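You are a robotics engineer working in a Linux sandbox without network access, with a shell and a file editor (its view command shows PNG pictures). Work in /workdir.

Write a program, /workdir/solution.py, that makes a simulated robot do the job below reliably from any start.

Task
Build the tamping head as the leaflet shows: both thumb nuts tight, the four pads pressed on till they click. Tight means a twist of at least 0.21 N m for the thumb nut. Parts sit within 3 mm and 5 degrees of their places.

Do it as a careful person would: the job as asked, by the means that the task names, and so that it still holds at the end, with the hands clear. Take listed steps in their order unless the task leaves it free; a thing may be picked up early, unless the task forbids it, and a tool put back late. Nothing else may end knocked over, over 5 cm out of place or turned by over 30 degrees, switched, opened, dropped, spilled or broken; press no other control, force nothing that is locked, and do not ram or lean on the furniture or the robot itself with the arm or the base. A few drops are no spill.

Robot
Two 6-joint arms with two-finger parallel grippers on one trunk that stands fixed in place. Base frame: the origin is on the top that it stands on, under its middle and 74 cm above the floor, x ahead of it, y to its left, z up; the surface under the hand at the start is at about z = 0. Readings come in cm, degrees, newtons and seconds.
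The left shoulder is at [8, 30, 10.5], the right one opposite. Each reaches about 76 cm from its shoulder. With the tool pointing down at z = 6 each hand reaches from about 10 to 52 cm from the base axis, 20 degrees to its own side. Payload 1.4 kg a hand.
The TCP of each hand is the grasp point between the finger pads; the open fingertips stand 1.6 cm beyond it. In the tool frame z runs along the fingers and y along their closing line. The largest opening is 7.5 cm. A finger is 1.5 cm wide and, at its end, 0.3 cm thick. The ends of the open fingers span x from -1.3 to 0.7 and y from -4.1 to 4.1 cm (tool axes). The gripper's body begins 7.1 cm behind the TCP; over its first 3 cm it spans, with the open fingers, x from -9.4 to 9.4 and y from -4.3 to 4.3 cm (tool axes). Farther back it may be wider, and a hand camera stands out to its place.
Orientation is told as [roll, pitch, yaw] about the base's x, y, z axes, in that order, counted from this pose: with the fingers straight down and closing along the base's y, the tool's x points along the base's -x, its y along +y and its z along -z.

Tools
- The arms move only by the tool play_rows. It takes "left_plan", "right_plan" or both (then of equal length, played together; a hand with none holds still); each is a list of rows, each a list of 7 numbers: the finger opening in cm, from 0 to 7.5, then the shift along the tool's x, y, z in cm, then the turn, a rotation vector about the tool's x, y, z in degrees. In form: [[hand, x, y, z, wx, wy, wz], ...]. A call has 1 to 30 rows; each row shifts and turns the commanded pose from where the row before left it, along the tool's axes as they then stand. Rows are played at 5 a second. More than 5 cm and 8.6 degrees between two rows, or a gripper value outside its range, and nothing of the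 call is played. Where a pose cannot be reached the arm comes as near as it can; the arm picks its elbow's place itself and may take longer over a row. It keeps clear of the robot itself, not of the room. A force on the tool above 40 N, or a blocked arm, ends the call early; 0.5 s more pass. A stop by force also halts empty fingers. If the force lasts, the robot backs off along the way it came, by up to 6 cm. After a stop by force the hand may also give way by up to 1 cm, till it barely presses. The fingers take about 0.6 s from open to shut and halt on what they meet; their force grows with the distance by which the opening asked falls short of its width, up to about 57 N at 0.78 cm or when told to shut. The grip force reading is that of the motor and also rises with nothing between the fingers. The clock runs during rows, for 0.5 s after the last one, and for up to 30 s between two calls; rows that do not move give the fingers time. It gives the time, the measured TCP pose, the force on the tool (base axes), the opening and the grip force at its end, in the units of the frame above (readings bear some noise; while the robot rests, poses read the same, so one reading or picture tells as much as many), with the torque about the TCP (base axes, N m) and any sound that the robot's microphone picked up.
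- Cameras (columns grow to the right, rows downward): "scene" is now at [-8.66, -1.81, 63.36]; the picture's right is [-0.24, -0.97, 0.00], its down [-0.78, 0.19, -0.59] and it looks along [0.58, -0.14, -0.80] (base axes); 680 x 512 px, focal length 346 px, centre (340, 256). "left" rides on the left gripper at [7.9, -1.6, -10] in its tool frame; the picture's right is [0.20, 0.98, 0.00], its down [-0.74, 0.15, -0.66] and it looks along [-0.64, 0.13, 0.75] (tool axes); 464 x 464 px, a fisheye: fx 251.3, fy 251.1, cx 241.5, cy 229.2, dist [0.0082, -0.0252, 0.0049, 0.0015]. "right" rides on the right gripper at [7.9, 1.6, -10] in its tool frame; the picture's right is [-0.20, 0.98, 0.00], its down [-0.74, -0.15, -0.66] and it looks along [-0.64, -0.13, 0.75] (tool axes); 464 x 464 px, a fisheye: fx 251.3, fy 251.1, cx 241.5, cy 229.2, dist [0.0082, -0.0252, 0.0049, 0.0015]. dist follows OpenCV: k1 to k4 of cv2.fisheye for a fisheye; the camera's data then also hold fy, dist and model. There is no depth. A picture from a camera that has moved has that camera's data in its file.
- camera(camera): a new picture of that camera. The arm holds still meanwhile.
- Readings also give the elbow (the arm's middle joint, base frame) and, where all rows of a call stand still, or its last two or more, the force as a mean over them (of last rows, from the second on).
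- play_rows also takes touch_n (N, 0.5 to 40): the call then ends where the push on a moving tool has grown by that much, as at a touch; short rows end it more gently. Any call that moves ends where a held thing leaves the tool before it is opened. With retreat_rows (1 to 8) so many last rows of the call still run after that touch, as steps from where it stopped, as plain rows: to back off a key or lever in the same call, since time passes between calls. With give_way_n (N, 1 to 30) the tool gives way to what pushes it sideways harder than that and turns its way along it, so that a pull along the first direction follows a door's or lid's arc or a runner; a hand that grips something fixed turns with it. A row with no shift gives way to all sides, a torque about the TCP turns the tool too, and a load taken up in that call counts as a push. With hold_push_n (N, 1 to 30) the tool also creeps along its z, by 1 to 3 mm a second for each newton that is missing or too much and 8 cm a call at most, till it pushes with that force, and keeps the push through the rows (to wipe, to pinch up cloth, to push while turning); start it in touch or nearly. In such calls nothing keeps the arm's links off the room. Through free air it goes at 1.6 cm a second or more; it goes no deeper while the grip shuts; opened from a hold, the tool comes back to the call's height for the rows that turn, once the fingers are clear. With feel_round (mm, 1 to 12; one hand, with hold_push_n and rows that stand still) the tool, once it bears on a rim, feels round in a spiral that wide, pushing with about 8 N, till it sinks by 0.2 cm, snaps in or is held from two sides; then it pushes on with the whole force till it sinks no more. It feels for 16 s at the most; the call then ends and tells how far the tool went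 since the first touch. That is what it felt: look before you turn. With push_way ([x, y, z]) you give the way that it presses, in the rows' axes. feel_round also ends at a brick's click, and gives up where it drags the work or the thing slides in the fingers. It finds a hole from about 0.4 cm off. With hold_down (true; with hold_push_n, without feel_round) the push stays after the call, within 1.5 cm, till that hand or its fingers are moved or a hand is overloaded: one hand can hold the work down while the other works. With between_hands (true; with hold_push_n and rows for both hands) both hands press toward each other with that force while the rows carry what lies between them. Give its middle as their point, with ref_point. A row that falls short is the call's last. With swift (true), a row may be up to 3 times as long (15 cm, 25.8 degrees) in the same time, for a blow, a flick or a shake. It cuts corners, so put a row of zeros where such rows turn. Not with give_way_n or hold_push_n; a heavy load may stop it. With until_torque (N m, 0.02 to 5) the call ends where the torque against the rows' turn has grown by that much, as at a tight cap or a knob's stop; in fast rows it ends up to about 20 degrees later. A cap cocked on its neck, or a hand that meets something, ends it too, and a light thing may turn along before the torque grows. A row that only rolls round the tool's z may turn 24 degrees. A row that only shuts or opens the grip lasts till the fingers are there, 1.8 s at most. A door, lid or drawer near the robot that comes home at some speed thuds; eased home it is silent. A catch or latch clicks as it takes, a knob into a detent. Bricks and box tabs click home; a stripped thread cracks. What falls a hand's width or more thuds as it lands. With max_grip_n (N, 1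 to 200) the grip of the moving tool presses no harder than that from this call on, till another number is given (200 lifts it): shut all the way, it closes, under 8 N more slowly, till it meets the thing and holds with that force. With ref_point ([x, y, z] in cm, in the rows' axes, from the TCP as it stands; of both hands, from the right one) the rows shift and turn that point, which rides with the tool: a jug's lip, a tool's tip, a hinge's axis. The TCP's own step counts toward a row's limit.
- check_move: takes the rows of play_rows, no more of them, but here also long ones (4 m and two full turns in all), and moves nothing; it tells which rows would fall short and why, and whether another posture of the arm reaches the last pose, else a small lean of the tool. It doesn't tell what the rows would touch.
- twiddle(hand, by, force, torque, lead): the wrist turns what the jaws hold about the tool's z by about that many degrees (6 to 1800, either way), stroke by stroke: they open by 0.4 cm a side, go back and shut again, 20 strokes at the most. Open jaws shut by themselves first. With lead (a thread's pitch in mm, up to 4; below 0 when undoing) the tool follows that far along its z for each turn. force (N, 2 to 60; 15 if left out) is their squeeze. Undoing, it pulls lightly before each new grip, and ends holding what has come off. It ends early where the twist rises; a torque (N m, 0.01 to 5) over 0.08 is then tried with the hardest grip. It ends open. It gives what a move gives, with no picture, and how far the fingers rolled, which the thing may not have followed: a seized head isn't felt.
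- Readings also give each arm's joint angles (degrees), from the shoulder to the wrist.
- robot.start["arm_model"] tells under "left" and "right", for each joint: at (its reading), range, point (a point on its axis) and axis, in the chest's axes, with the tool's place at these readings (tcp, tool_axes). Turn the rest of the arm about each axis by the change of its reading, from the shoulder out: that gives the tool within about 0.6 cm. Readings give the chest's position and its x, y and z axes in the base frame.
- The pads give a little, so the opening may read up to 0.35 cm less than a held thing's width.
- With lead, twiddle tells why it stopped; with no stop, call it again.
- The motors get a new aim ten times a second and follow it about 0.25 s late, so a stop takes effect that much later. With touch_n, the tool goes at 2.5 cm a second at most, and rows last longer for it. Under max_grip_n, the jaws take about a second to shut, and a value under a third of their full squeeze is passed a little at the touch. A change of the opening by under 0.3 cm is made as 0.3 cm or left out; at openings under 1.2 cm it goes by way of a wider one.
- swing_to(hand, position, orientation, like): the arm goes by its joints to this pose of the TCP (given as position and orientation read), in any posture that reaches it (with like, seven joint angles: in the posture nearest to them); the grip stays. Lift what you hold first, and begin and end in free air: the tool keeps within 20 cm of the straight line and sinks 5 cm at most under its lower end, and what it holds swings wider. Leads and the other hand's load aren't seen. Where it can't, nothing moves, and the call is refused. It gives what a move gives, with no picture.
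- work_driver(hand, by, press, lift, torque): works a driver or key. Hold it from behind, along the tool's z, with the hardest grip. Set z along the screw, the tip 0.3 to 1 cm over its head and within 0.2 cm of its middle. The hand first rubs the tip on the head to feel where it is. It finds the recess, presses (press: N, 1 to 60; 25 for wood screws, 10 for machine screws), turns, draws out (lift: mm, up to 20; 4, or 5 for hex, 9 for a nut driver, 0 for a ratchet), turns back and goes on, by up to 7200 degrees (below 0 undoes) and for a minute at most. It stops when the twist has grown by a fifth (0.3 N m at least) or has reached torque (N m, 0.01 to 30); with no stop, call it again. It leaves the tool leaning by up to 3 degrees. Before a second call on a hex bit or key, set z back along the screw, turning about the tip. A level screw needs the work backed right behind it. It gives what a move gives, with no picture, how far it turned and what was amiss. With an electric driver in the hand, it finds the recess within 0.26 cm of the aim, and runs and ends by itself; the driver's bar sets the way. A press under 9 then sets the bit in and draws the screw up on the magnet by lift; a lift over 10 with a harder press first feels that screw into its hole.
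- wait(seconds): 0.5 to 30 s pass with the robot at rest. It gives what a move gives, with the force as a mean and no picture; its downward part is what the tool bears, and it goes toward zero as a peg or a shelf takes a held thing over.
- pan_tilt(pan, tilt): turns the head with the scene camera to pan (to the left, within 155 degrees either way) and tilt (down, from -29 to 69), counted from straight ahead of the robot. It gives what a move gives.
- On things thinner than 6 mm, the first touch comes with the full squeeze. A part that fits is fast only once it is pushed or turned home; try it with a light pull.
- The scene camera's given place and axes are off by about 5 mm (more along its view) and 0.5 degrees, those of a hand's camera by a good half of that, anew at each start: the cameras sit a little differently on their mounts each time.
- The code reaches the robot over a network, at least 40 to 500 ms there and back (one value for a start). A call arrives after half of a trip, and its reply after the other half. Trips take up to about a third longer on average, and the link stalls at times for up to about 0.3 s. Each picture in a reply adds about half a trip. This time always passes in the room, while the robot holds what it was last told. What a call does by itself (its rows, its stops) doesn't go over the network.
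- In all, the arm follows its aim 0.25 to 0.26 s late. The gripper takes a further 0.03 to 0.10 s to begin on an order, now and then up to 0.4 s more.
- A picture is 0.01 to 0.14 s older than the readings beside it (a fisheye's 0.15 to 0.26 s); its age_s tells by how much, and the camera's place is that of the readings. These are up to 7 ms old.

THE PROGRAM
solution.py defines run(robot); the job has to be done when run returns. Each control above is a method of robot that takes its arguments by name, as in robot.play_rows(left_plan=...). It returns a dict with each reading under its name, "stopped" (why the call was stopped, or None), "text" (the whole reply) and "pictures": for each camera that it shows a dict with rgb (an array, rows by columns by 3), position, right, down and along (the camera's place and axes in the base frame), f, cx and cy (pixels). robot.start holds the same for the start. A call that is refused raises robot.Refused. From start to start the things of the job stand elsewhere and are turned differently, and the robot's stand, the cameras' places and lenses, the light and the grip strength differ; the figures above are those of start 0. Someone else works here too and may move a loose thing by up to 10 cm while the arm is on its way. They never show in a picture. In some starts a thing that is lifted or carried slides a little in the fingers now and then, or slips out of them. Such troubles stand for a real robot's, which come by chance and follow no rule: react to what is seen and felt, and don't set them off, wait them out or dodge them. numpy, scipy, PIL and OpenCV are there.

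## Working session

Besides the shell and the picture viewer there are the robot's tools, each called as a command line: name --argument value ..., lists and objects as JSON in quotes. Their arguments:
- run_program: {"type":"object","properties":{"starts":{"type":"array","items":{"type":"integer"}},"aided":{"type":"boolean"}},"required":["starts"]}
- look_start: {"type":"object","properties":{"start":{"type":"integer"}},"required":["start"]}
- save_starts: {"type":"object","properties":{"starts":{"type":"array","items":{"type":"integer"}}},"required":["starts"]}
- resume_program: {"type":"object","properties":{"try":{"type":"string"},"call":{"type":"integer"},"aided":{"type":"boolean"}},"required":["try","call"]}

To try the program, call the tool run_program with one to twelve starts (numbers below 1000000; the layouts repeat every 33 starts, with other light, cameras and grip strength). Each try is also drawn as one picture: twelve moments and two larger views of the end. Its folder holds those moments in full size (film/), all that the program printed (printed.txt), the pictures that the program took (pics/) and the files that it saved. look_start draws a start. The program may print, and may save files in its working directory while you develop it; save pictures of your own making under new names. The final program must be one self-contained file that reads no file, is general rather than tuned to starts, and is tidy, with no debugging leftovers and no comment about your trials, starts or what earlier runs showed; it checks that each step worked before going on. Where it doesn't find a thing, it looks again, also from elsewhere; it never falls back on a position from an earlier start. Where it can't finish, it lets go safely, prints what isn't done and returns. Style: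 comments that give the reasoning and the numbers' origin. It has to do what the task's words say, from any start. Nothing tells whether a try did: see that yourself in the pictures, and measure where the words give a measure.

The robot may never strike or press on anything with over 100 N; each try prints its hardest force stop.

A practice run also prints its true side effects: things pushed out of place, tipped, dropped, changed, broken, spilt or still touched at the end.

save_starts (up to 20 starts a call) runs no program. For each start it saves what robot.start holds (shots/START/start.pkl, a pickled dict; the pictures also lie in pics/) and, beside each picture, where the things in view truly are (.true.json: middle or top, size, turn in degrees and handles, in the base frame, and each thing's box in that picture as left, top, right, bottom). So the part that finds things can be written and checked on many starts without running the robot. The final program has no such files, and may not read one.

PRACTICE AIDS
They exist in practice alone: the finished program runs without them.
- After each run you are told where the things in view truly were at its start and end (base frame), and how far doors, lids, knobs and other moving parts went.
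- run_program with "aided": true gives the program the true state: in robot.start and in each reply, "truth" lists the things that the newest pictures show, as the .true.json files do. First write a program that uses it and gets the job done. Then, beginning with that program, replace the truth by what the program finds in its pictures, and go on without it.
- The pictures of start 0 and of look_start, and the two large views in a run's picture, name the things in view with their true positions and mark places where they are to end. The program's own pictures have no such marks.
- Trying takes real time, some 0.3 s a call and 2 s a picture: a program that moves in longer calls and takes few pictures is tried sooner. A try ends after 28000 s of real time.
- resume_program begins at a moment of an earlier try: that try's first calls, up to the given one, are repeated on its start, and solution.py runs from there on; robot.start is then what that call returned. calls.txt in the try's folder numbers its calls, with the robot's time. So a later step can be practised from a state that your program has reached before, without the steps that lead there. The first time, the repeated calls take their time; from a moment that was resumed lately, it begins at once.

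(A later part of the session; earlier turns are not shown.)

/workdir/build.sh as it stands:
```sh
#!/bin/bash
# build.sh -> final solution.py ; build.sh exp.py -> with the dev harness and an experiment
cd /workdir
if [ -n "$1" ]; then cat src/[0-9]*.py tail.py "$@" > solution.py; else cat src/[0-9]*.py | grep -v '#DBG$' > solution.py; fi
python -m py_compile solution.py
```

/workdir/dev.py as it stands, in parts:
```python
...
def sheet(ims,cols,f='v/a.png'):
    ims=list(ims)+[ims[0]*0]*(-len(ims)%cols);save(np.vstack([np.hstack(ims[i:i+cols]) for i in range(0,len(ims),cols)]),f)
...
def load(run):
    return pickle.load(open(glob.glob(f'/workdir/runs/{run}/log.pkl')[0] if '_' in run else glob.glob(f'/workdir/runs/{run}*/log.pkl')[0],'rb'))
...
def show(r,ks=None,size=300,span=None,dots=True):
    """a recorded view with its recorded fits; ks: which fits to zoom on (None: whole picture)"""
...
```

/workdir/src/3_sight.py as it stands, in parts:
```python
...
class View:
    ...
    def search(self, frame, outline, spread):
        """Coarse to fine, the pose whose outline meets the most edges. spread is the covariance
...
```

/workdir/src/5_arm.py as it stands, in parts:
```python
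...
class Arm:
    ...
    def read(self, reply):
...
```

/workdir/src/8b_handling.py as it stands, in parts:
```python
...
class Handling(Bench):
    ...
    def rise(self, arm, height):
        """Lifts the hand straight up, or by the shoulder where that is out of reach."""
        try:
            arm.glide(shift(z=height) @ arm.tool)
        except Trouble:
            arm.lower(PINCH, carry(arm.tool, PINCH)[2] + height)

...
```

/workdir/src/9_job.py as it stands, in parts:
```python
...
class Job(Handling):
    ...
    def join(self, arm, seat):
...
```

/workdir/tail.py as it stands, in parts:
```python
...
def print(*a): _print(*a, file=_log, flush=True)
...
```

```bash
cd /workdir
awk '$2>660 && $2<800' runs/046_start200/calls.txt | tr '\n' ';' ; echo; cat runs/046_start200/printed.txt | head; cat e0.py; cat t2.py; cat chk.py
```

```text
291 662.6 s play_rows;292 666.5 s play_rows;293 666.6 s camera;294 668.8 s play_rows;295 669.0 s camera;296 671.1 s play_rows;297 673.0 s play_rows;298 675.9 s play_rows;299 678.3 s play_rows;300 680.6 s play_rows;301 682.7 s play_rows;302 683.8 s play_rows;303 685.0 s play_rows;304 687.3 s play_rows;305 687.5 s camera;306 694.6 s play_rows;307 698.3 s play_rows;308 705.5 s play_rows;309 710.0 s play_rows;310 710.2 s camera;311 711.4 s swing_to;312 713.7 s play_rows;313 713.9 s camera;314 716.5 s play_rows;315 716.8 s camera;316 719.5 s play_rows;317 721.6 s play_rows;318 723.6 s play_rows;319 723.8 s camera;320 726.2 s play_rows;321 731.3 s play_rows;322 731.5 s camera;323 734.9 s play_rows;324 738.0 s play_rows;325 740.3 s play_rows;326 742.5 s play_rows;327 744.6 s play_rows;328 746.7 s play_rows;329 749.2 s play_rows;330 752.5 s play_rows;331 752.6 s camera;332 756.0 s play_rows;333 757.9 s play_rows;334 761.1 s play_rows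;335 763.4 s play_rows;336 765.5 s play_rows;337 767.6 s play_rows;338 769.8 s play_rows;339 772.1 s play_rows;340 775.5 s play_rows;341 775.8 s camera;342 779.1 s play_rows;343 781.0 s play_rows;344 782.9 s play_rows;345 785.9 s play_rows;346 788.4 s play_rows;347 790.3 s play_rows;348 792.2 s play_rows;349 795.4 s play_rows;350 797.7 s play_rows;351 798.6 s swing_to;352 799.7 s play_rows;
A step has failed, as a barrel has slipped out of the hand.
A step has failed, as a guide plate has slipped out of the hand.
A step has failed, as no arm can get a guide plate to its place.
A step has failed, as no arm can get a guide plate to its place.
A step has failed, as no arm can get a guide plate to its place.
A step has failed, as no arm can get a guide plate to its place.
A step has failed, as no guide plate is to be seen.
A step has failed, as no guide plate is to be seen.
A step has failed, as no guide plate is to be seen.
Giving up, as no guide plate is to be seen. Not done: fitting the guide plate, starting the thumb nuts, tightening the thumb nuts, pressing the pads on.

from dev import *
import sys
def tr(run,h,lo,hi,names=()):
    L=load(run);st=L['marks']['ready']['start'];K=Linkage(st,h);print("==",run);P=np.zeros(3)
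    rd=lambda r,h:pose(Rotation.from_euler('xyz',r[h+'_orientation'],degrees=True).as_matrix()@DOWN,r[h+'_position'])
    for n,k,kw,r in L['calls']:
        if lo<=n<=hi:
            if k=='camera':
                t=L['truth'][n];t=t if isinstance(t,list) else t['things']
                print(n,'cam',[(x['centre'],x.get('tilt')) for x in t if x['name'] in names and length(np.array(x['centre'][:2])-P[:2])<9]);continue
            T=rd(r,h);P=carry(T,PINCH);odd=[l for l in r['text'].split('\n') if l and l.split(':')[0] not in r and 'allow a turn' not in l]
            print(n,k[:4],len(kw.get(h+'_plan',[])),K.solve(T).round(1),P.round(2),r[h+'_finger_gap'],np.round(r[h+'_contact_force']),' '.join(odd)[:150])
if __name__=='__main__': tr(sys.argv[1],sys.argv[2],int(sys.argv[3]),int(sys.argv[4]),sys.argv[5:])
import sys,glob,pickle,re,numpy as np
for d in sorted(x[:-8] for x in glob.glob(f'runs/{sys.argv[1]}_start*/log.pkl')):
    L=pickle.load(open(d+'/log.pkl','rb'));T=open(d+'/log.txt').read()
    n0=L['marks'].get('tight',{'n':0})['n'];seen={}
    for n in sorted(L.get('truth',{})):
        t=L['truth'][n];t=t if isinstance(t,list) else t['things']
        for x in t:
            if n>n0 and x['name'] in('tamping pad','thumb nut') and x['centre'][2]>8 : seen[(x['name'][:3],*np.round(np.array(x['centre'][:2])/3))]=(x['name'][:3],x['centre'][2])
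    tw=[np.mean([float(v) for v in m.split()][-4:]) for m in re.findall(r'twist [\d.]+ \[(.*?)\]',T)]
    print(d[9:],'snaps',T.count('snap'),'tw',np.round(tw,2),'slow',len(re.findall('settle slow',T)),'max',max([float(x) for x in re.findall(r'settle slow \d ([\d.]+)',T)]+[0]),'pads',sorted(z for k,z in seen.values() if k=='tam' and z<11.3)[:5])
    for l in T.split('\n'):
        if l.startswith('TROUBLE') or l.startswith('TEST sho'): print('     ',re.sub(r' [~^]+.*','',l)[:130])
```

```bash
cd /workdir && ./build.sh e0.py && df -h /workdir | tail -1 && du -sh runs | tail -1
```

```text
/dev/vda        252G  2.4G   79G   3% /
838M	runs
```

run_program --starts '[200,203,206,208]' --aided true

```text
start 200: the program ran to its end; ended at 2124 s after 704 calls; force stops 0; side effects: none; picture: runs/047_start200/film.png
truly, at the start (base frame, cm): air manifold middle [33.4, -12.6, 5.0], turned -129.0 degrees; cylinder barrel middle [56.3, 19.4, 2.5], turned 37.0 degrees; piston rod middle [26.1, 18.8, 3.8], turned -126.0 degrees; cylinder barrel middle [22.5, 10.4, 2.5], turned 4.0 degrees; piston rod middle [33.2, 13.6, 3.8], turned 34.0 degrees; cylinder barrel middle [15.7, 13.3, 2.5], turned -171.0 degrees; piston rod middle [57.7, 3.1, 3.8], turned 26.0 degrees; cylinder barrel middle [48.0, 7.6, 2.5], turned -49.0 degrees; piston rod middle [34.5, 31.3, 3.8], turned -8.0 degrees; guide plate middle [12.8, -7.2, 0.6], turned 95.0 degrees; tamping pad middle [30.6, -35.7, 1.3], turned -81.0 degrees; tamping pad middle [41.6, -54.1, 1.3], turned 54.0 degrees; tamping pad middle [20.8, -38.8, 1.3], turned 0.0 degrees; tamping pad middle [23.7, -53.3, 1.3], turned 45.0 degrees; thumb nut middle [37.0, -35.0, 0.9], turned -9.0 degrees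; thumb nut middle [35.0, -44.1, 0.9], turned 142.0 degrees
truly, at the end (base frame, cm): air manifold middle [24.5, -1.6, 5.0], turned -125.0 degrees; cylinder barrel middle [26.1, 1.0, 5.0], turned -30.0 degrees; piston rod middle [26.0, 1.1, 6.9], turned -161.0 degrees; cylinder barrel middle [22.6, -3.9, 5.0], turned -20.0 degrees; piston rod middle [22.4, -3.7, 6.9], turned 7.0 degrees; cylinder barrel middle [19.4, -9.1, 4.9], turned 156.0 degrees; piston rod middle [19.5, -9.1, 6.8], turned 14.0 degrees; cylinder barrel middle [29.6, 5.8, 4.9], turned -41.0 degrees; piston rod middle [29.5, 5.9, 6.9], turned -49.0 degrees; guide plate middle [23.9, -1.0, 10.0], turned 52.0 degrees; tamping pad middle [30.6, -35.7, 1.3], turned -81.0 degrees; tamping pad middle [41.6, -54.1, 1.3], turned 54.0 degrees; tamping pad middle [20.8, -38.8, 1.3], turned 0.0 degrees; thumb nut middle [37.0, -35.0, 0.9], turned -9.0 degrees; thumb nut middle [35.0, -44.1, 0.9], turned 142.0 degrees
ok last ['trouble704', 'end'] troubles 8 real 1605

start 203: the program ran to its end; ended at 2023 s after 750 calls; force stops 0; side effects: none; picture: runs/047_start203/film.png
truly, at the start (base frame, cm): air manifold middle [32.8, -5.9, 5.0], turned -87.0 degrees; cylinder barrel middle [50.1, 11.9, 2.5], turned 124.0 degrees; piston rod middle [47.7, 27.2, 3.8], turned 111.0 degrees; cylinder barrel middle [24.1, 22.6, 2.5], turned -90.0 degrees; piston rod middle [19.7, 9.9, 3.8], turned -65.0 degrees; cylinder barrel middle [49.8, 0.9, 2.5], turned -157.0 degrees; piston rod middle [20.3, 38.2, 3.8], turned 124.0 degrees; cylinder barrel middle [32.6, 36.4, 2.5], turned -78.0 degrees; piston rod middle [44.5, -7.6, 3.8], turned -132.0 degrees; guide plate middle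 [11.0, 2.1, 0.6], turned 101.0 degrees; tamping pad middle [37.8, -28.0, 1.3], turned -148.0 degrees; tamping pad middle [22.0, -14.0, 1.3], turned -124.0 degrees; tamping pad middle [45.8, -17.6, 1.3], turned 103.0 degrees; tamping pad middle [26.8, -25.8, 1.3], turned 14.0 degrees; thumb nut middle [43.7, -0.8, 0.9], turned 53.0 degrees; thumb nut middle [41.8, -42.3, 0.9], turned 35.0 degrees
truly, at the end (base frame, cm): air manifold middle [32.8, -5.9, 5.0], turned -86.0 degrees; cylinder barrel middle [33.0, -8.9, 4.9], turned 98.0 degrees; piston rod middle [32.5, -2.9, 6.8], turned 65.0 degrees; cylinder barrel middle [33.3, -14.9, 4.9], turned -168.0 degrees; piston rod middle [32.2, 3.1, 6.8], turned -62.0 degrees; cylinder barrel middle [32.6, -2.9, 4.9], turned -142.0 degrees; cylinder barrel middle [32.2, 3.1, 4.9], turned -154.0 degrees; guide plate middle [32.7, -5.9, 8.0], turned 94.0 degrees; tamping pad middle [32.9, -8.9, 10.9], turned -116.0 degrees; tamping pad middle [33.3, -14.9, 10.9], turned -121.0 degrees; tamping pad middle [32.5, -2.9, 10.9], turned 126.0 degrees; tamping pad middle [32.2, 3.1, 10.9], turned 37.0 degrees; thumb nut middle [31.9, 7.8, 9.5], turned 10.0 degrees; thumb nut middle [33.6, -19.6, 9.4], turned 31.0 degrees
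ok last ['pad0', 'end'] troubles 2 real 2214

start 206: the program ran to its end; ended at 2020 s after 797 calls; force stops 0; side effects: none; picture: runs/047_start206/film.png
truly, at the start (base frame, cm): air manifold middle [38.2, 14.6, 5.0], turned -134.0 degrees; cylinder barrel middle [37.0, -2.0, 2.5], turned -105.0 degrees; piston rod middle [52.2, 35.5, 3.8], turned -55.0 degrees; piston rod middle [47.1, 11.6, 3.8], turned 86.0 degrees; cylinder barrel middle [43.5, 31.8, 2.5], turned 165.0 degrees; piston rod middle [56.8, 39.2, 3.8], turned 167.0 degrees; cylinder barrel middle [36.1, 43.2, 2.5], turned 65.0 degrees; piston rod middle [53.1, 12.7, 3.8], turned 137.0 degrees; guide plate middle [26.7, 19.5, 0.6], turned -148.0 degrees; tamping pad middle [19.7, -14.4, 1.3], turned 58.0 degrees; tamping pad middle [21.3, 0.0, 1.3], turned 37.0 degrees; tamping pad middle [7.0, -15.3, 1.3], turned -41.0 degrees; tamping pad middle [26.1, -21.0, 1.3], turned 178.0 degrees; thumb nut middle [25.4, -9.3, 0.9], turned 102.0 degrees; thumb nut middle [16.0, -7.7, 0.9], turned -137.0 degrees; piston seals carton middle [26.9, -46.7, 4.0], turned -139.0 degrees
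truly, at the end (base frame, cm): air manifold middle [38.2, 14.6, 5.0], turned -134.0 degrees; cylinder barrel middle [32.0, 8.1, 4.9], turned -97.0 degrees; cylinder barrel middle [44.4, 21.2, 4.9], turned -13.0 degrees; cylinder barrel middle [40.2, 16.8, 4.9], turned 141.0 degrees; cylinder barrel middle [36.1, 12.5, 4.9], turned 70.0 degrees; guide plate middle [38.1, 14.6, 8.0], turned -134.0 degrees; tamping pad middle [31.9, 8.1, 10.9], turned 66.0 degrees; tamping pad middle [36.1, 12.5, 10.9], turned 83.0 degrees; tamping pad middle [40.2, 16.8, 10.9], turned 85.0 degrees; tamping pad middle [44.3, 21.2, 10.9], turned -107.0 degrees; thumb nut middle [28.8, 4.7, 9.5], turned 108.0 degrees; thumb nut middle [47.6, 24.5, 9.4], turned -133.0 degrees
ok last ['pad0', 'end'] troubles 4 real 2285

start 208: the program ran to its end; ended at 2010 s after 799 calls; force stops 0; side effects: none; picture: runs/047_start208/film.png
truly, at the start (base frame, cm): air manifold middle [30.8, -0.5, 5.0], turned -89.0 degrees; cylinder barrel middle [15.9, -0.8, 2.5], turned -9.0 degrees; piston rod middle [42.0, 12.7, 3.8], turned -140.0 degrees; cylinder barrel middle [49.2, 31.0, 2.5], turned 81.0 degrees; piston rod middle [44.2, 7.1, 3.8], turned -93.0 degrees; cylinder barrel middle [9.8, -6.0, 2.5], turned 116.0 degrees; piston rod middle [51.5, -2.3, 3.8], turned 136.0 degrees; cylinder barrel middle [28.8, 34.2, 2.5], turned -18.0 degrees; piston rod middle [12.4, 17.5, 3.8], turned 146.0 degrees; guide plate middle [23.0, -2.0, 0.6], turned -90.0 degrees; tamping pad middle [36.6, -27.7, 1.3], turned -163.0 degrees; tamping pad middle [21.1, -24.1, 1.3], turned -98.0 degrees; tamping pad middle [43.6, -1.2, 1.3], turned 164.0 degrees; tamping pad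 middle [39.1, -21.0, 1.3], turned 179.0 degrees; thumb nut middle [48.4, -40.1, 0.9], turned -47.0 degrees; thumb nut middle [28.6, -31.8, 0.9], turned 17.0 degrees
truly, at the end (base frame, cm): air manifold middle [30.8, -0.5, 5.0], turned -89.0 degrees; cylinder barrel middle [30.6, 8.5, 4.9], turned -19.0 degrees; cylinder barrel middle [30.7, 2.6, 4.9], turned 31.0 degrees; piston rod middle [30.7, 2.5, 6.8], turned -112.0 degrees; cylinder barrel middle [30.9, -9.5, 4.9], turned -173.0 degrees; cylinder barrel middle [30.8, -3.5, 4.9], turned -87.0 degrees; guide plate middle [30.8, -0.5, 8.0], turned -89.0 degrees; tamping pad middle [30.8, -3.5, 10.9], turned -121.0 degrees; tamping pad middle [30.7, 2.5, 10.9], turned -17.0 degrees; tamping pad middle [30.5, 8.5, 10.9], turned 144.0 degrees; tamping pad middle [30.9, -9.5, 10.9], turned -159.0 degrees; thumb nut middle [30.5, 13.2, 9.4], turned -31.0 degrees; thumb nut middle [31.0, -14.2, 9.5], turned 76.0 degrees
ok last ['pad0', 'end'] troubles 2 real 2172
```

```bash
cd /workdir && cp final_046.py solution.py && grep -n "MARK\|TROUBLE" runs/047_start200/log.txt | cut -c1-140 | head -40; awk '/MARK (piston )?rod0/,/TROUBLE no arm/' runs/047_start200/log.txt | cut -c1-200 | head -70; cat dev.py
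```

```text
4:MARK ready call 46
12:MARK rel3 call 69
22:MARK rel2 call 99
30:MARK rel1 call 124
40:MARK rel0 call 155
52:MARK rod3 call 185
63:MARK rod2 call 212
79:MARK rod1 call 249
92:MARK rod0 call 275
105:TROUBLE the manifold is not where it was 308 nter(arm, self.bring(arm, seat), misses)
106:MARK trouble308 call 308
113:TROUBLE the hands' cameras do not make out the manifold 365 ~~~~~~~~~~~~~~~~~~~^^
114:MARK trouble365 call 365
118:TROUBLE no arm can get a guide plate to its place 407 ~~~~~~~~~^^^^^^^^^^^^^^^^^^^^^^^^^
119:MARK trouble407 call 407
124:TROUBLE no arm can get a guide plate to its place 432 ~~~~~~~~~^^^^^^^^^^^^^^^^^^^^^^^^^
125:MARK trouble432 call 432
130:TROUBLE no arm can get a guide plate to its place 458 ~~~~~~~~~^^^^^^^^^^^^^^^^^^^^^^^^^
131:MARK trouble458 call 458
136:TROUBLE no guide plate is to be seen 540 ~~~~~~~~~~~^^^^^^
137:MARK trouble540 call 540
142:TROUBLE no guide plate is to be seen 622 ~~~~~~~~~~~^^^^^^
143:MARK trouble622 call 622
148:TROUBLE no guide plate is to be seen 704 ~~~~~~~~~~~^^^^^^
149:MARK trouble704 call 704
152:MARK end call 704
MARK rod0 call 275
plan guide plate 0.8 right [13.33 -6.67] 0 10 0.0
  picked [-0.05  0.01 -0.   -0.23 -0.46  0.08] 4.37 289
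  held [-0.01 -0.01 -0.    0.17 -0.77 -0.1 ] 0.93 232
  aside [85, 85, 85, 85, np.int64(0), np.int64(83), np.int64(0)]
  held [ 0.    0.   -0.01  0.17 -0.07  0.01] 0.86 214
  dip [0. 0.] [-0.06  0.  ] z -0.51 press 0.54 [ 0.34  0.66 -0.08] 298
  sink [ 0.13 -0.01  2.22 -0.22 -1.07 -0.03]
  sink [ 0.13  0.    2.18 -0.37 -1.02 -0.05]
  sink [ 0.2  -0.06  2.03 -0.56 -1.22  0.  ]
  aside [85, 85, 85, 85, np.int64(0), np.int64(84), np.int64(0)]
  held [-0.08 -0.    0.02 -0.05  4.39 -0.06] 0.84 223
find manifold [  7.62 -10.24   0.1    0.01  -0.04   9.26] 0.16516516516516516
TROUBLE the manifold is not where it was 308 nter(arm, self.bring(arm, seat), misses)
MARK trouble308 call 308
A step has failed, as the manifold is not where it was.
  held [-0.33  0.02 -0.3   0.7   9.59 -0.91] 0.77 221
  down [-0.84 -3.2   7.52 -7.75  0.32 -5.54] 1.391766177860906
calibrated left True 0 [-0.1   0.51 -0.66 -1.95 -0.59 -0.77] [ 33.33 -12.55  -0.    -0.     0.    50.67]
calibrated right True 0 [ 0.01  0.13  0.49 -2.05 -0.68 -2.42] [ 33.39 -12.58  -0.     0.     0.    51.08]
find manifold [ 3.68 13.87  0.13 -0.74  0.56  4.44] 0.5675675675675675
TROUBLE the hands' cameras do not make out the manifold 365 ~~~~~~~~~~~~~~~~~~~^^
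MARK trouble365 call 365
A step has failed, as the hands' cameras do not make out the manifold.
calibrated left True 4 [-0.05  0.84 -0.9  -1.93 -0.64 -0.73] [24.33 -1.43  0.   -0.   -0.   55.17]
calibrated right True 3 [ 0.01  0.17  0.45 -2.05 -0.66 -2.41] [24.39 -1.56 -0.   -0.   -0.   55.85]
TROUBLE no arm can get a guide plate to its place 407 ~~~~~~~~~^^^^^^^^^^^^^^^^^^^^^^^^^
import glob,pickle,json,time
for _f in sorted(glob.glob('/workdir/src/[0-9]*.py')): exec(compile(open(_f).read(),_f,'exec'))
from PIL import Image
np.set_printoptions(precision=2,suppress=True,linewidth=170)
def save(a,f): Image.fromarray(np.clip(a,0,255).astype(np.uint8)).save(f)
def crop(v,items,size=300,span=None,dots=True):
    """items: list of (frame,outline); zoomed crop with the samples drawn"""
    D=[(v.visible(f,o),*v.drawn(f,v.visible(f,o))) for f,o in items];P=np.vstack([d[1] for d in D])
    if not len(P): return np.zeros((size,size,3),np.uint8)
    c=(P.min(0)+P.max(0))/2;span=span or (P.max(0)-P.min(0)).max()*1.25+8;k=size/span
    A=np.array([[k,0,size/2-k*c[0]],[0,k,size/2-k*c[1]]]);im=np.clip(cv2.warpAffine(v.image,A,(size,size),flags=cv2.INTER_CUBIC),0,255).astype(np.uint8)
    for e,p,n in D:
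        if not len(e) or not dots: continue
        f,st=v.edges_near(p,n,e[:,9:],2);ok=(st>1)&(abs(((f-p)*n).sum(1))<1)
        for q,o in zip(p,ok): cv2.circle(im,tuple(np.int32((q@A[:,:2].T+A[:,2])*16)),16,(0,255,0) if o else (255,0,0),-1,cv2.LINE_AA,4)
    return im
def sheet(ims,cols,f='v/a.png'):
    ims=list(ims)+[ims[0]*0]*(-len(ims)%cols);save(np.vstack([np.hstack(ims[i:i+cols]) for i in range(0,len(ims),cols)]),f)
KN={'cylinder barrel':BARREL,'piston rod':ROD,'tamping pad':PAD,'thumb nut':NUT,'guide plate':PLATE,'air manifold':MANIFOLD}

def truth(s):
    T={}
    for c in('scene','left','right'):
        for t in json.load(open(f'/workdir/shots/{s}/pics/000_{c}.true.json'))['things']:
            if t['name'] in KN: T[tuple(t['centre'])]=Thing(KN[t['name']],pose((0,0,t['yaw']),(*t['centre'][:2],0)))
    return list(T.values())
def load(run):
    return pickle.load(open(glob.glob(f'/workdir/runs/{run}/log.pkl')[0] if '_' in run else glob.glob(f'/workdir/runs/{run}*/log.pkl')[0],'rb'))
def asview(r,k=-1):
    v=View(r['pic']);f=r['fits'][k] if r['fits'] else None
    v.frame=f['camera'] if f else r['tool']@r['mount']
    if f: v.blockers=[Solid(*b) for b in f['blockers']]
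    return v
def show(r,ks=None,size=300,span=None,dots=True):
    """a recorded view with its recorded fits; ks: which fits to zoom on (None: whole picture)"""
    im=View(r['pic']).image;F=r['fits'] if ks is None else [r['fits'][k] for k in ks]
    P=np.vstack([f['px'] for f in F]+[np.zeros((0,2))])
    if ks is None or not len(P): c=np.array([232,232.]);span=464
    else: c=(P.min(0)+P.max(0))/2;span=span or (P.max(0)-P.min(0)).max()*1.3+10
    k=size/span;A=np.array([[k,0,size/2-k*c[0]],[0,k,size/2-k*c[1]]]);im=np.clip(cv2.warpAffine(im,A,(size,size),flags=cv2.INTER_CUBIC),0,255).astype(np.uint8)
    for f in F if dots else []:
        for q,o in zip(f['px'],f['ok']): cv2.circle(im,tuple(np.int32((q@A[:,:2].T+A[:,2])*16)),14,(0,255,0) if o else (255,0,0),-1,cv2.LINE_AA,4)
    cv2.putText(im,str(r['n']),(2,12),0,.4,(255,255,0));return im
def lags(L,start=None):
    """per play_rows call: side, n, commands (all rows), reading before, reading after, reply"""
    start=start or list(L['marks'].values())[0]['start'];out=[];K={h:Linkage(start,h) for h in('left','right')};C={};Q={}
    rd=lambda r,h:pose(Rotation.from_euler('xyz',r[h+'_orientation'],degrees=True).as_matrix()@DOWN,r[h+'_position'])
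    for n,k,kw,r in L['calls']:
        if k=='swing_to': h=kw['hand'];C[h]=pose(Rotation.from_euler('xyz',kw['orientation'],degrees=True).as_matrix()@DOWN,kw['position']);Q[h]=K[h].solve(rd(r,h))
        if k=='play_rows':
            h='left' if 'left_plan' in kw else 'right';cs=[]
            if h not in C: continue
            for row in kw[h+'_plan']: C[h]=C[h]@to_pose(np.array(row[1:]));cs.append(C[h])
            q=K[h].solve(rd(r,h));out.append(dict(h=h,n=n,c=K[h].solve(np.array(cs)),q0=Q[h],q=q,r=r,K=K[h]));Q[h]=q
            if 'now the measured' in r['text']: C[h]=rd(r,h)
    return out
def plot(x,y,c=None,ylim=None,title='',size=(230,260),xlim=None):
    W,H=size;im=np.full((H,W,3),255,np.uint8);x=np.asarray(x,float);y=np.asarray(y,float);xl=xlim or (x.min(),x.max()+1e-6);yl=ylim or (y.min(),y.max()+1e-6)
    fx=lambda a:int(8+(a-xl[0])/(xl[1]-xl[0])*(W-16));fy=lambda a:int(H-14-(a-yl[0])/(yl[1]-yl[0])*(H-28))
    for g in np.arange(np.ceil(yl[0]*2),yl[1]*2+.01)/2 if yl[1]-yl[0]<6 else np.linspace(*yl,5): cv2.line(im,(0,fy(g)),(W,fy(g)),(150,)*3 if g==0 else (225,)*3)
    for i in range(len(x)): cv2.circle(im,(fx(x[i]),fy(y[i])),2,c[i] if c else (0,0,0),-1)
    cv2.putText(im,f'{title} y{yl[0]:.1f}..{yl[1]:.1f}',(2,11),0,.38,(0,0,0));cv2.putText(im,f'x {xl[0]:.2f}..{xl[1]:.2f}',(2,H-3),0,.38,(0,0,0));im[:,-1]=0;return im
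def lagrows(L,start,m=None):
    """(side,n,joint,direction,lag,load) for joints that ended a call moving"""
    K={h:Linkage(start,h) for h in('left','right')};out=[]
    rd=lambda r,h:pose(Rotation.from_euler('xyz',r[h+'_orientation'],degrees=True).as_matrix()@DOWN,r[h+'_position'])
    C={h:K[h].place(a['command']) for h,a in zip(('left','right'),m['arms'])} if m else {};Q={h:a['reading'] for h,a in zip(('left','right'),m['arms'])} if m else {}
    for n,k,kw,r in L['calls']:
        if k=='swing_to': h=kw['hand'];C[h]=pose(Rotation.from_euler('xyz',kw['orientation'],degrees=True).as_matrix()@DOWN,kw['position']);Q[h]=K[h].solve(rd(r,h))
        if k!='play_rows': continue
        h='left' if 'left_plan' in kw else 'right'
        if h not in C: continue
        cs=[C[h]]
        for row in kw[h+'_plan']: C[h]=C[h]@to_pose(np.array(row[1:]));cs.append(C[h])
        cs=K[h].solve(np.array(cs));q=K[h].solve(rd(r,h))
        if 'now the measured' in r['text']: C[h]=rd(r,h)
        elif 'out of reach' not in r['text']:
            for j in range(6):
                d=np.diff(cs[:,j]);d=d[:-4] if j==1 and len(d)>4 else d;d=d[abs(d)>.02]
                if len(d) and abs(q[j]-Q[h][j])>.5 and (np.sign(d[-3:])==np.sign(q[j]-Q[h][j])).all(): out.append((h=='right',n,j,np.sign(d[-1]),cs[-1,j]-q[j],K[h].loads(q)[j],abs(d[-1]),len(cs)-1))
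        Q[h]=q
    return np.array(out,float)
def trace(L,st,m,h,lo,hi):
    K=Linkage(st,h);a=m['arms'][h=='right'] if m else None;C=K.place(a['command']) if m else None;Q=a['reading'] if m else None
    rd=lambda r:pose(Rotation.from_euler('xyz',r[h+'_orientation'],degrees=True).as_matrix()@DOWN,r[h+'_position'])
    for n,k,kw,r in L['calls']:
        if k=='swing_to' and kw['hand']==h: C=pose(Rotation.from_euler('xyz',kw['orientation'],degrees=True).as_matrix()@DOWN,kw['position']);Q=K.solve(rd(r))
        if k!='play_rows' or h+'_plan' not in kw: continue
        c0=K.solve(C)
        for row in kw[h+'_plan']: C=C@to_pose(np.array(row[1:]))
        q=K.solve(rd(r));c=K.solve(C)
        if lo<=n<=hi: print(n,len(kw[h+'_plan']),'dc',c-c0,'dq',q-Q,'lag',c-q)
        Q=q
        if 'now the measured' in r['text']: C=rd(r)
S=lambda s:pickle.load(open(f'/workdir/shots/{s}/start.pkl','rb'))
class Fake: pass
def offline(folder,name):
    """the job as it was at a mark, without a robot"""
    m=load(folder)['marks'][name];r=Fake();r.start=m['start'];job=Job(r);K={k.name:k for k,_ in CUES};T=lambda t:t and Thing(K[t[0]],*t[1:])
    job.loose,job.fitted,job.furniture=[T(t) for t in m['loose']],[T(t) for t in m['fitted']],[T(t) for t in m['furniture'] if isinstance(t,tuple)]
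    for a,d in zip(job.arms,m['arms']): a.state[:]=d.pop('state');d['held']=T(d['held']);a.__dict__.update(d);a.linkage=a.stated.moved(a.footing(a.errors))
    return job
```

```bash
cd /workdir && python t2.py 047_start200 right 289 316 "guide plate" "air manifold" "piston rod" | cut -c1-330; python - <<'EOF'
from dev import *
L=load('047_start200')
V=[r for r in L['views'] if 285<=r['n']<=320]
print([r['n'] for r in V])
sheet([show(r,size=464) for r in V[-6:]],3)
EOF
```

```text
== 047_start200
289 play 6 [ 73.4  -1.9 129.6  45.2  87.  -20. ] [13.15 -7.88  1.37] 4.37 [-1. -2. -1.] 
290 cam [([12.9, -7.2, 0.6], 0)]
291 play 8 [ 73.3  -4.5 123.7  54.1  86.9 -20.2] [13.13 -7.99  4.83] 4.37 [ 0. -1. -6.] 
292 play 21 [40.9 10.7 87.7 74.3 89.  -7.6] [29.57 -9.93 13.52] 4.37 [-4. -2. -5.] 
293 cam [([33.4, -12.6, 5.0], 0), ([35.3, -10.3, 6.8], 0), ([31.5, -15.0, 6.8], 0), ([29.4, -9.3, 12.9], 0)]
294 play 12 [ 33.   12.5  88.4  71.6  88.1 -15.4] [ 33.16 -13.04  12.25] 4.37 [-0.  0. -2.] 
295 play 6 [ 32.2  12.4  88.5  70.9  87.6 -16.2] [ 33.58 -13.18  12.23] 4.37 [ 0.  0. -2.] 
296 play 6 [ 32.8  12.   88.5  71.2  88.  -15.8] [ 33.32 -13.06  12.45] 4.37 [ 2.  0. -4.] 
297 play 6 [ 32.8  12.1  88.5  71.   87.7 -15.8] [ 33.37 -12.9   12.45] 4.37 [ 3.  1. -3.] 
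298 play 12 [ 32.9  14.4  88.4  71.2  87.8 -15.6] [ 33.35 -12.89  11.24] 4.37 [-0. -0. -0.] 
299 play 8 [ 32.9  12.8  91.5  67.8  87.8 -15.6] [ 33.42 -12.82  10.73] 4.37 [5. 3. 1.] 
300 play 7 [ 33.   12.9  91.6  67.7  88.1 -15.5] [ 33.44 -12.85  10.63] 4.37 [1. 0. 8.] 
301 play 7 [ 33.   12.8  92.   67.1  88.2 -15.7] [ 33.54 -12.85  10.48] 4.37 [2. 1. 7.] 
302 play 7 [ 32.9  15.4  88.1  71.3  88.2 -15.8] [ 33.5  -12.93  10.82] 4.37 [ -8.  -5. -22.] 
303 play 13 [41.2 13.9 89.9 72.4 89.4 -7.2] [29.5  -9.92 10.94] 4.37 [  1.  -1. -16.] 
304 cam [([29.3, -9.4, 5.0], 0), ([31.3, -7.1, 6.9], 2), ([27.4, -11.8, 6.8], 1), ([23.6, -16.4, 6.8], 0), ([29.5, -9.4, 10.2], 7)]
305 play 30 [ -9.4 -18.7  62.   84.6  91.8   1.3] [ 28.61 -34.25  38.74] 4.37 [ -0.   2. -24.] 
306 play 7 [-15.6 -22.5  58.7  87.   92.3   2.4] [ 25.13 -35.94  40.95] 4.34 [  2.   3. -24.] 
307 pan_ 0 [-16.2 -22.7  58.7  87.   91.8   2.5] [ 25.04 -35.93  41.02] 4.34 [  1.  -0. -22.] 
308 cam [([25.7, -36.7, 35.4], 16), ([28.0, -37.3, 38.1], 14), ([22.5, -35.5, 36.4], 15), ([16.9, -34.0, 34.7], 16), ([33.4, -39.2, 39.7], 15), ([24.5, -36.1, 40.6], 9)]
309 play 30 [37.2  4.1 81.5 74.6 90.4  4.2] [ 31.57 -10.36  19.75] 4.34 [  1.   0. -17.] 
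310 play 17 [61.1 13.  89.  66.6 95.7  7.2] [23.4  -0.96 11.76] 4.34 [ 5. -3. -0.] 
311 cam [([24.1, -1.3, 5.2], 6), ([25.5, 1.4, 7.1], 9), ([22.0, -3.5, 7.1], 10), ([23.3, -0.7, 10.4], 9)]
312 play 8 [61.4 11.2 94.3 61.4 98.7  5.7] [24.09 -1.39 10.51] 4.37 [  1. -11.  29.] 
313 cam [([24.5, -1.6, 5.0], 0), ([26.1, 1.0, 6.9], 3), ([22.6, -3.9, 6.9], 5), ([29.5, 5.8, 6.8], 2), ([24.1, -1.2, 10.1], 8)]
314 play 22 [ 62.3   3.7 109.8  42.4 100.9   5.1] [24.75 -0.62  8.3 ] 4.44 [ -4. -16.  30.] 
315 play 18 [ 62.7   6.9 104.2  48.7 101.2   5.8] [24.56 -0.54  8.9 ] 4.42 [ -0. -11.  -1.] 
316 play 3 [ 62.5   6.8 104.2  48.6 102.1   5.8] [24.88 -0.69  8.99] 4.42 [ 2. -1. -7.] 
[285, 290, 293, 304, 311, 313]
```

View /workdir/v/a.png

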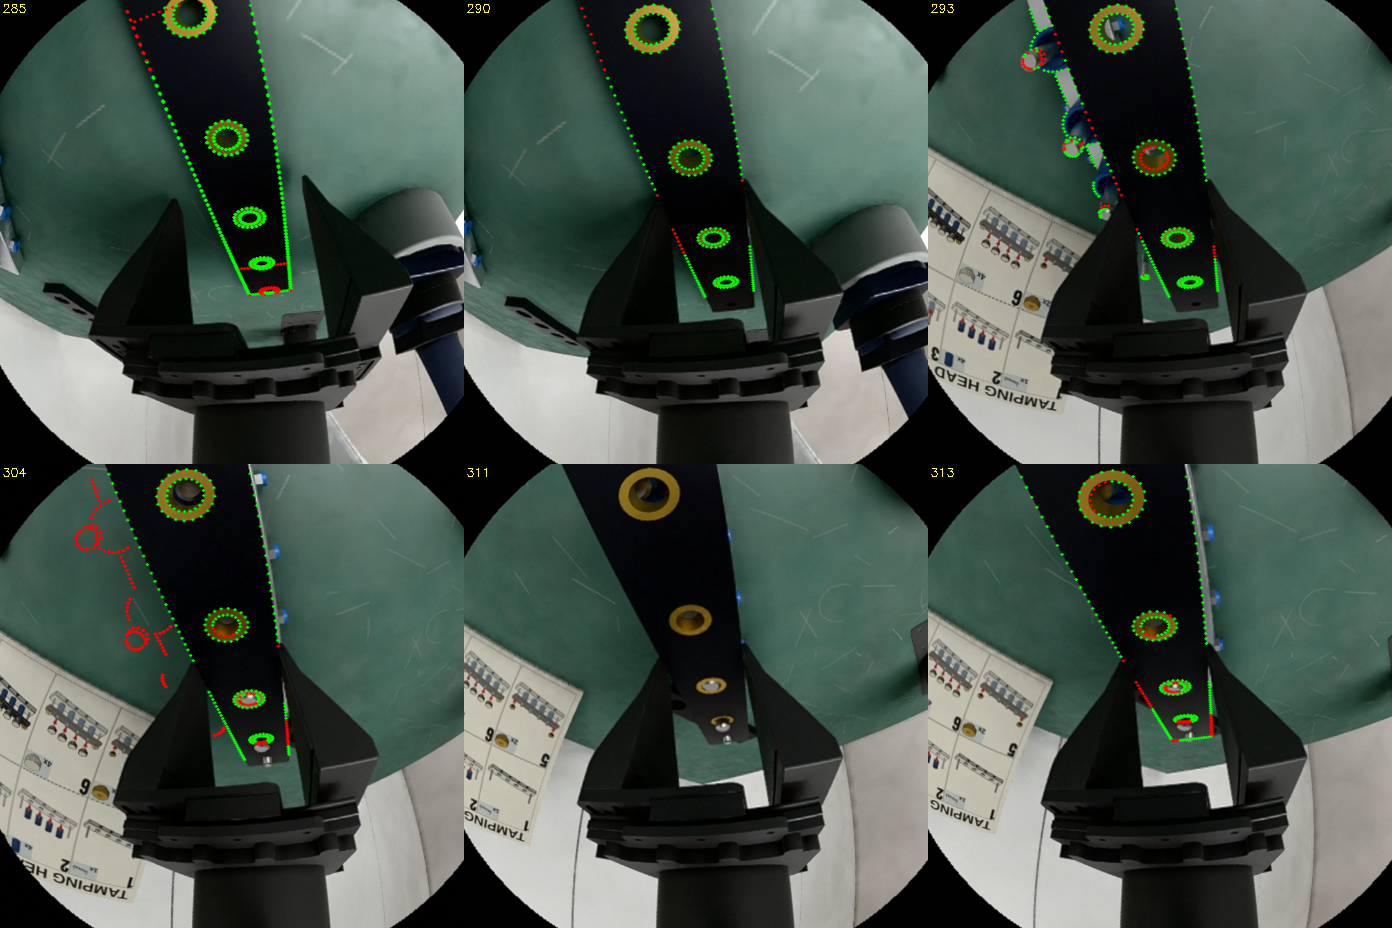

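```bash
cd /workdir
python - <<'EOF'
import glob,re
for f in sorted(glob.glob('runs/0[34]*_start*/log.txt')):
    if f[5:8]<'038': continue
    T=open(f).read()
    for m in re.finditer(r'plan guide plate.*?(?=\nplan |\Z)',T,re.S):
        s=m.group(0);o=[]
        for l in s.split('\n'):
            l=l.strip()
            if l.startswith('dip'): o.append('dip%s'%re.search(r' z (\S+)',l).group(1))
            if l.startswith('sink'): o.append('%.1f'%float(l[6:-1].split()[2]))
            if l.startswith('aside'): o.append('|')
        if len(o)>1 and (len(o)>7 or float(o[-1].replace('dip','').replace('|','9'))>0.25): print(f[5:-8],' '.join(o))
print(len(glob.glob('runs/0[34]*_start*/log.txt')))
EOF
ls runs | grep -c start; ls runs/*/log.pkl | wc -l; grep -n "def sink" -A14 src/8b_handling.py; grep -n "def join" -A22 src/9_job.py
```

```text
038_start22 dip-0.86 1.1 0.4 0.4 0.4
038_start3 dip-0.80 1.4 0.8 0.7 0.7 dip-0.09 dip-0.66 2.1 0.6 0.4 0.4 0.4
039_start37 dip-0.94 0.9 0.8 0.8 dip-0.02 dip-0.58 1.5 0.8 0.8 0.8 dip-0.04 dip-0.63 1.6 0.6 0.3 0.4 0.3
039_start49 dip-0.80 1.2 0.8 0.7 0.7 dip-0.71 1.2 0.2 0.0
039_start56 dip-0.86 1.2 0.4 0.4 0.4
039_start59 dip-0.74 1.2 0.8 0.8 0.8 dip-0.04 dip0.02 dip-0.12 dip-0.70 1.4 0.4 0.1
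040_start22 | dip-0.88 1.1 0.8 0.8 0.8 | dip-0.70 1.8 0.8 0.0
040_start4 | dip-0.50 1.6 0.8 0.8 0.8 | dip-0.03 dip-0.86 1.4 0.7 0.4 0.4 0.4
040_start6 | dip-0.64 1.6 0.8 0.7 0.7 | dip-1.49 0.6 0.1
040_start8 | dip-0.83 1.3 0.8 0.4 0.4 0.4
041_start8 | dip-0.86 1.2 0.8 0.8 0.8 | dip-1.27 0.8 0.6 0.1
042_start14 | dip-0.66 2.4 1.9 1.9 1.9 | dip-0.64 2.3 1.8 1.5 1.5 1.5 | dip-0.72 2.3 1.9 1.9 1.9 | dip-0.66 2.3 1.8 1.7 1.6
043_start106 | dip-0.05 dip-0.05 dip-0.81 1.2 0.5 0.4 0.4
043_start113 | dip-0.80 1.3 0.8 0.8 0.8 | dip-0.85 1.2 0.4 0.4 0.4
043_start114 | dip-0.54 1.6 0.8 0.4 0.4 0.4
043_start129 | dip-0.69 1.3 0.7 0.3 0.3 0.3
043_start147 | dip-0.04 dip-0.88 1.3 0.8 0.4 0.4 0.4
044_start137 | dip-0.78 1.2 0.6 0.6 0.6
044_start145 | dip-0.01 dip-0.05 dip0.00 dip-0.68 1.4 0.4 0.3 0.2
044_start149 | dip-0.84 1.1 0.4 0.4 0.4
044_start154 | dip-0.80 1.3 0.8 0.8 0.8 | dip-0.71 1.5 0.8 0.8 0.8 | dip-0.95 1.3 0.1
044_start163 | dip-0.85 1.4 0.8 0.8 0.8 | dip-0.12 dip-0.89 1.3 0.8 0.8 0.7 | dip-0.09 dip-0.69 1.3 0.8 0.8 0.8 | dip-0.07 dip-0.65 1.2 0.9 0.4 0.3 0.4
045_start173 | dip-0.89 1.2 0.5 0.4 0.4
045_start179 | dip-0.71 1.9 0.9 0.8 0.8 | dip-0.65 2.1 0.9 0.5 0.5 0.5
045_start187 | dip-0.77 1.3 0.9 0.9 0.9 | dip-0.73 1.4 0.8 0.8 0.1
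047_start200 | dip-0.51 2.2 2.2 2.0 |
047_start203 | dip-0.10 dip-0.12 dip-0.11 dip-0.13 dip-0.59 1.3 -0.0
047_start206 | dip-0.59 1.5 0.8 0.8 0.8 | dip-0.94 1.1 0.1
126
175
51
366:    def sink(self, arm, goal):
367-        """Lowers the held part onto its goal in short steps, so that a jam meets little force.
368-        Tells whether it got there."""
369-        stalls = 0
370-        while (before := self.height(arm, goal)) > 0.15 and stalls < 2:
371-            arm.glide(shift(z=max(before - 1.2, -0.35)) @ goal @ inv(arm.held.frame), 0.4, free=False)
372-            stalls = stalls + 1 if self.height(arm, goal) > before - 0.2 else 0
373-            print('  sink', to_step(inv(goal) @ arm.tool @ arm.held.frame))  #DBG
374-        return self.height(arm, goal) < (0.6 if arm.held.kind is PLATE else 0.45)  # the plate may hang wedged
375-
376-    def let_go(self, arm):
377-        kind = arm.held.kind
378-        arm.relax()
379-        arm.set_opening(self.opening_for(arm, kind, arm.joints[None]))
380-        arm.held = None
45:    def join(self, arm, seat):
46-        kind, misses, arm.clicked = arm.held.kind, [], False
47-        for _ in range(4):
48-            goal = self.enter(arm, self.bring(arm, seat), misses)
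49-            if goal is None:
50-                continue
51-            if kind is NUT or (self.press(arm) if kind is PAD else self.sink(arm, goal)):
52-                break
53-            self.rise(arm, ENTRY[kind] + HOVER - self.height(arm, goal))
54-            if kind is PAD:  # the push has tilted it in the fingers, so it has to be taken anew
55-                raise Trouble('a pad does not click')
56-        else:
57-            raise Trouble(f'a {kind.name} does not go home')
58-        part = Thing(kind, shift(z=NUT_START * (kind is NUT)) @ seat)
59-        self.let_go(arm)
60-        self.fitted.append(part)
61-        self.confirm(arm, part)
62-
63-    def confirm(self, arm, part):
64-        """Checks that a fitted part is on its seat, from here or else from farther off."""
65-        if self.inspect(arm, part):
66-            return
67-        around = carry(arm.manifold, part.place + part.kind.top * Z) + 7 * circle(4)
```

```bash
cd /workdir && sed -n 330,385p src/8b_handling.py; cat patch.py; cat e10.py | head -30; sed -n 22,44p src/9_job.py; grep -n "DBG" src/9_job.py | cut -c1-170
```

```text
    def height(self, arm, goal):
        return (arm.tool @ arm.held.frame)[2, 3] - goal[2, 3]

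    def enter(self, arm, seat, misses):
        """Tries to get the held part started on its seat. Returns its goal as found, or None. Barrels and rods
        stand loose and tip at a push from the side, so it only dips straight down, and lifts to try again."""
        held, entry = arm.held, ENTRY[arm.held.kind]
        span = 7.0 if held.kind.symmetry else 0.0
        seen = self.aim(arm)
        if seen is None:
            self.find_manifold()
            raise Trouble('the manifold is not where it was')
        arm.settle(shift(z=entry) @ seen @ seat @ inv(held.frame), held.place, 0.8, 0.3, span)
        again = None if held.kind is PLATE else self.aim(arm)  # the plate now hides the manifold
        goal = (seen if again is None else again) @ seat
        for _ in range(6):
            offset = likeliest(misses)
            arm.settle(shift(*offset + entry * Z) @ goal @ inv(held.frame), held.place, 0.8, 0.07, span)
            for depth in 0.9, 1.3, 1.8:  # on, if it was friction that stopped the shoulder, or a chamfer
                arm.lower(held.place, goal[2, 3] + entry - depth, free=False)
                sunk = entry - self.height(arm, goal)
                if sunk > 0.5 or (sunk < 0.22 and arm.pressing() > 0.5):
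                    break
            self.check_hold(arm)
            landed = (carry(arm.tool, held.place) - goal[:3, 3]) * (1, 1, 0)
            print('  dip', offset[:2], landed[:2], 'z %.2f press %.2f' % (self.height(arm, goal) - entry, arm.pressing()), to_step(inv(goal) @ arm.tool @ held.frame)[3:], self.robot.n)  #DBG
            if length(landed - offset) > 0.7:
                raise Trouble(f'something is in the way of a {held.kind.name}')
            misses.append(offset)
            if sunk > 0.45:
                # The plate may have dragged the rods aside, or they may have led it.
                return shift(*((landed + offset) / 2 if held.kind is PLATE else landed)) @ goal
            arm.lower(held.place, goal[2, 3] + entry + 0.9)
        return None

    def sink(self, arm, goal):
        """Lowers the held part onto its goal in short steps, so that a jam meets little force.
        Tells whether it got there."""
        stalls = 0
        while (before := self.height(arm, goal)) > 0.15 and stalls < 2:
            arm.glide(shift(z=max(before - 1.2, -0.35)) @ goal @ inv(arm.held.frame), 0.4, free=False)
            stalls = stalls + 1 if self.height(arm, goal) > before - 0.2 else 0
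            print('  sink', to_step(inv(goal) @ arm.tool @ arm.held.frame))  #DBG
        return self.height(arm, goal) < (0.6 if arm.held.kind is PLATE else 0.45)  # the plate may hang wedged

    def let_go(self, arm):
        kind = arm.held.kind
        arm.relax()
        arm.set_opening(self.opening_for(arm, kind, arm.joints[None]))
        arm.held = None
        self.rise(arm, LIFT)

    def set_down(self, arm, spot):
        """Puts the held part down on a free spot of the mat."""
        kind = spot.kind
def sub(p,*pairs):
    p='/workdir/src/'+p;s=open(p).read()
    for a,b in zip(pairs[::2],pairs[1::2]):
        if isinstance(a,tuple):
            i=s.index(a[0]);j=s.index(a[1],i+1) if a[1] else len(s);s=s[:i]+b+s[j:]
        else:
            assert s.count(a)==1,(p,s.count(a),a);s=s.replace(a,b)
    open(p,'w').write(s)
def main(robot):
    job = restore(robot, '041_start14', 'trouble463'); robot.n = 479
    L = pickle.load(open('/workdir/runs/041_start14/log.pkl', 'rb'))
    r = [v for v in L['views'] if v['n'] == 480][0]; arm = job.arms[0]
    job.loose = [t for t in job.loose if t.kind is not PLATE]
    arm.held = Thing(PLATE, r['held'][1]); arm.opening = 0; arm.read(robot.resumed); arm.anchor()
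    job.stood.append(np.array([35.2, 39.3, 0]))
    first = [True]
    def step():
        if first.pop() if first else False:
            job.enter(arm, SEATS[PLATE][0], [])
            raise RuntimeError('no trouble')
        job.fit(PLATE, 0)
    job.persist(step)
    job.persist(job.withdraw)
    mark(job, 'end')
    def vacant(self, kind):
        taken = [thing.place[0] for thing in self.fitted if thing.kind is kind]
        return [seat for seat in SEATS[kind] if seat[0, 3] not in taken]

    def fit(self, kind, left):
        """Fits a part of this kind, so that so many of its seats are left."""
        for _ in range(6):
            if len(self.vacant(kind)) <= left:
                mark(self, '%s%d' % (kind.name[-3:], left))  #DBG
                return
            if self.mislaid or not self.parts(kind):
                self.search(kind)
            self.calibrate_arms()
            arm, part, lean, target = self.plan(kind, self.vacant(kind))
            self.pick(arm, part, lean)
            if isinstance(target, Thing):
                self.attempt = arm, lean, target.place
                self.set_down(arm, target)
            else:
                self.attempt = arm, lean, carry(arm.manifold, target[:3, 3])
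                self.join(arm, target)
        raise Trouble(f'a {kind.name} does not get within reach of its place')

30:                mark(self, '%s%d' % (kind.name[-3:], left))  #DBG
83:        print('  inspect', seen is not None, to_step(inv(frame) @ fit.frame), '%.2f %d' % (fit.share, fit.count))  #DBG
93:            print('  press', force, arm.reply[arm.side + '_contact_force'])  #DBG
120:        print('stroke', best[1].side, best[2], STROKE_STEP * (len(best[3]) - 1), '%.1f' % best[0])  #DBG
147:        e = to_step(inv(tools[0]) @ arm.tool)[:3]  #DBG
149:        print('  grip', force, e, arm.gap, self.robot.n)  #DBG
157:        print('    turned', steps * STROKE_STEP, to_step(inv(arm.linkage.place(path[steps])) @ arm.tool)[:3], arm.reply[arm.side + '_wrist_torque'][2], arm.reply['sto
175:        print('    twist %.1f' % angle, np.array(twists[3:]), '%.1f' % to_step(inv(arm.manifold @ nut.frame) @ arm.tool @ inv(tools[0]))[5], arm.reply[arm.side + '_gr
187:                self.inspect(arm, nut), self.inspect(arm, next(thing for thing in self.fitted if thing.kind is PLATE))  #DBG
210:                mark(self, 'tight')  #DBG
252:                print('TROUBLE', trouble, self.robot.n, traceback.format_exc().split('\n')[-5].strip()[-40:])  #DBG
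255:                print('TROUBLE VALUE', self.robot.n, traceback.format_exc())  #DBG
256:            mark(self, 'trouble%d' % self.robot.n)  #DBG
275:        mark(self, 'ready')  #DBG
309:    mark(job, 'end')  #DBG
```

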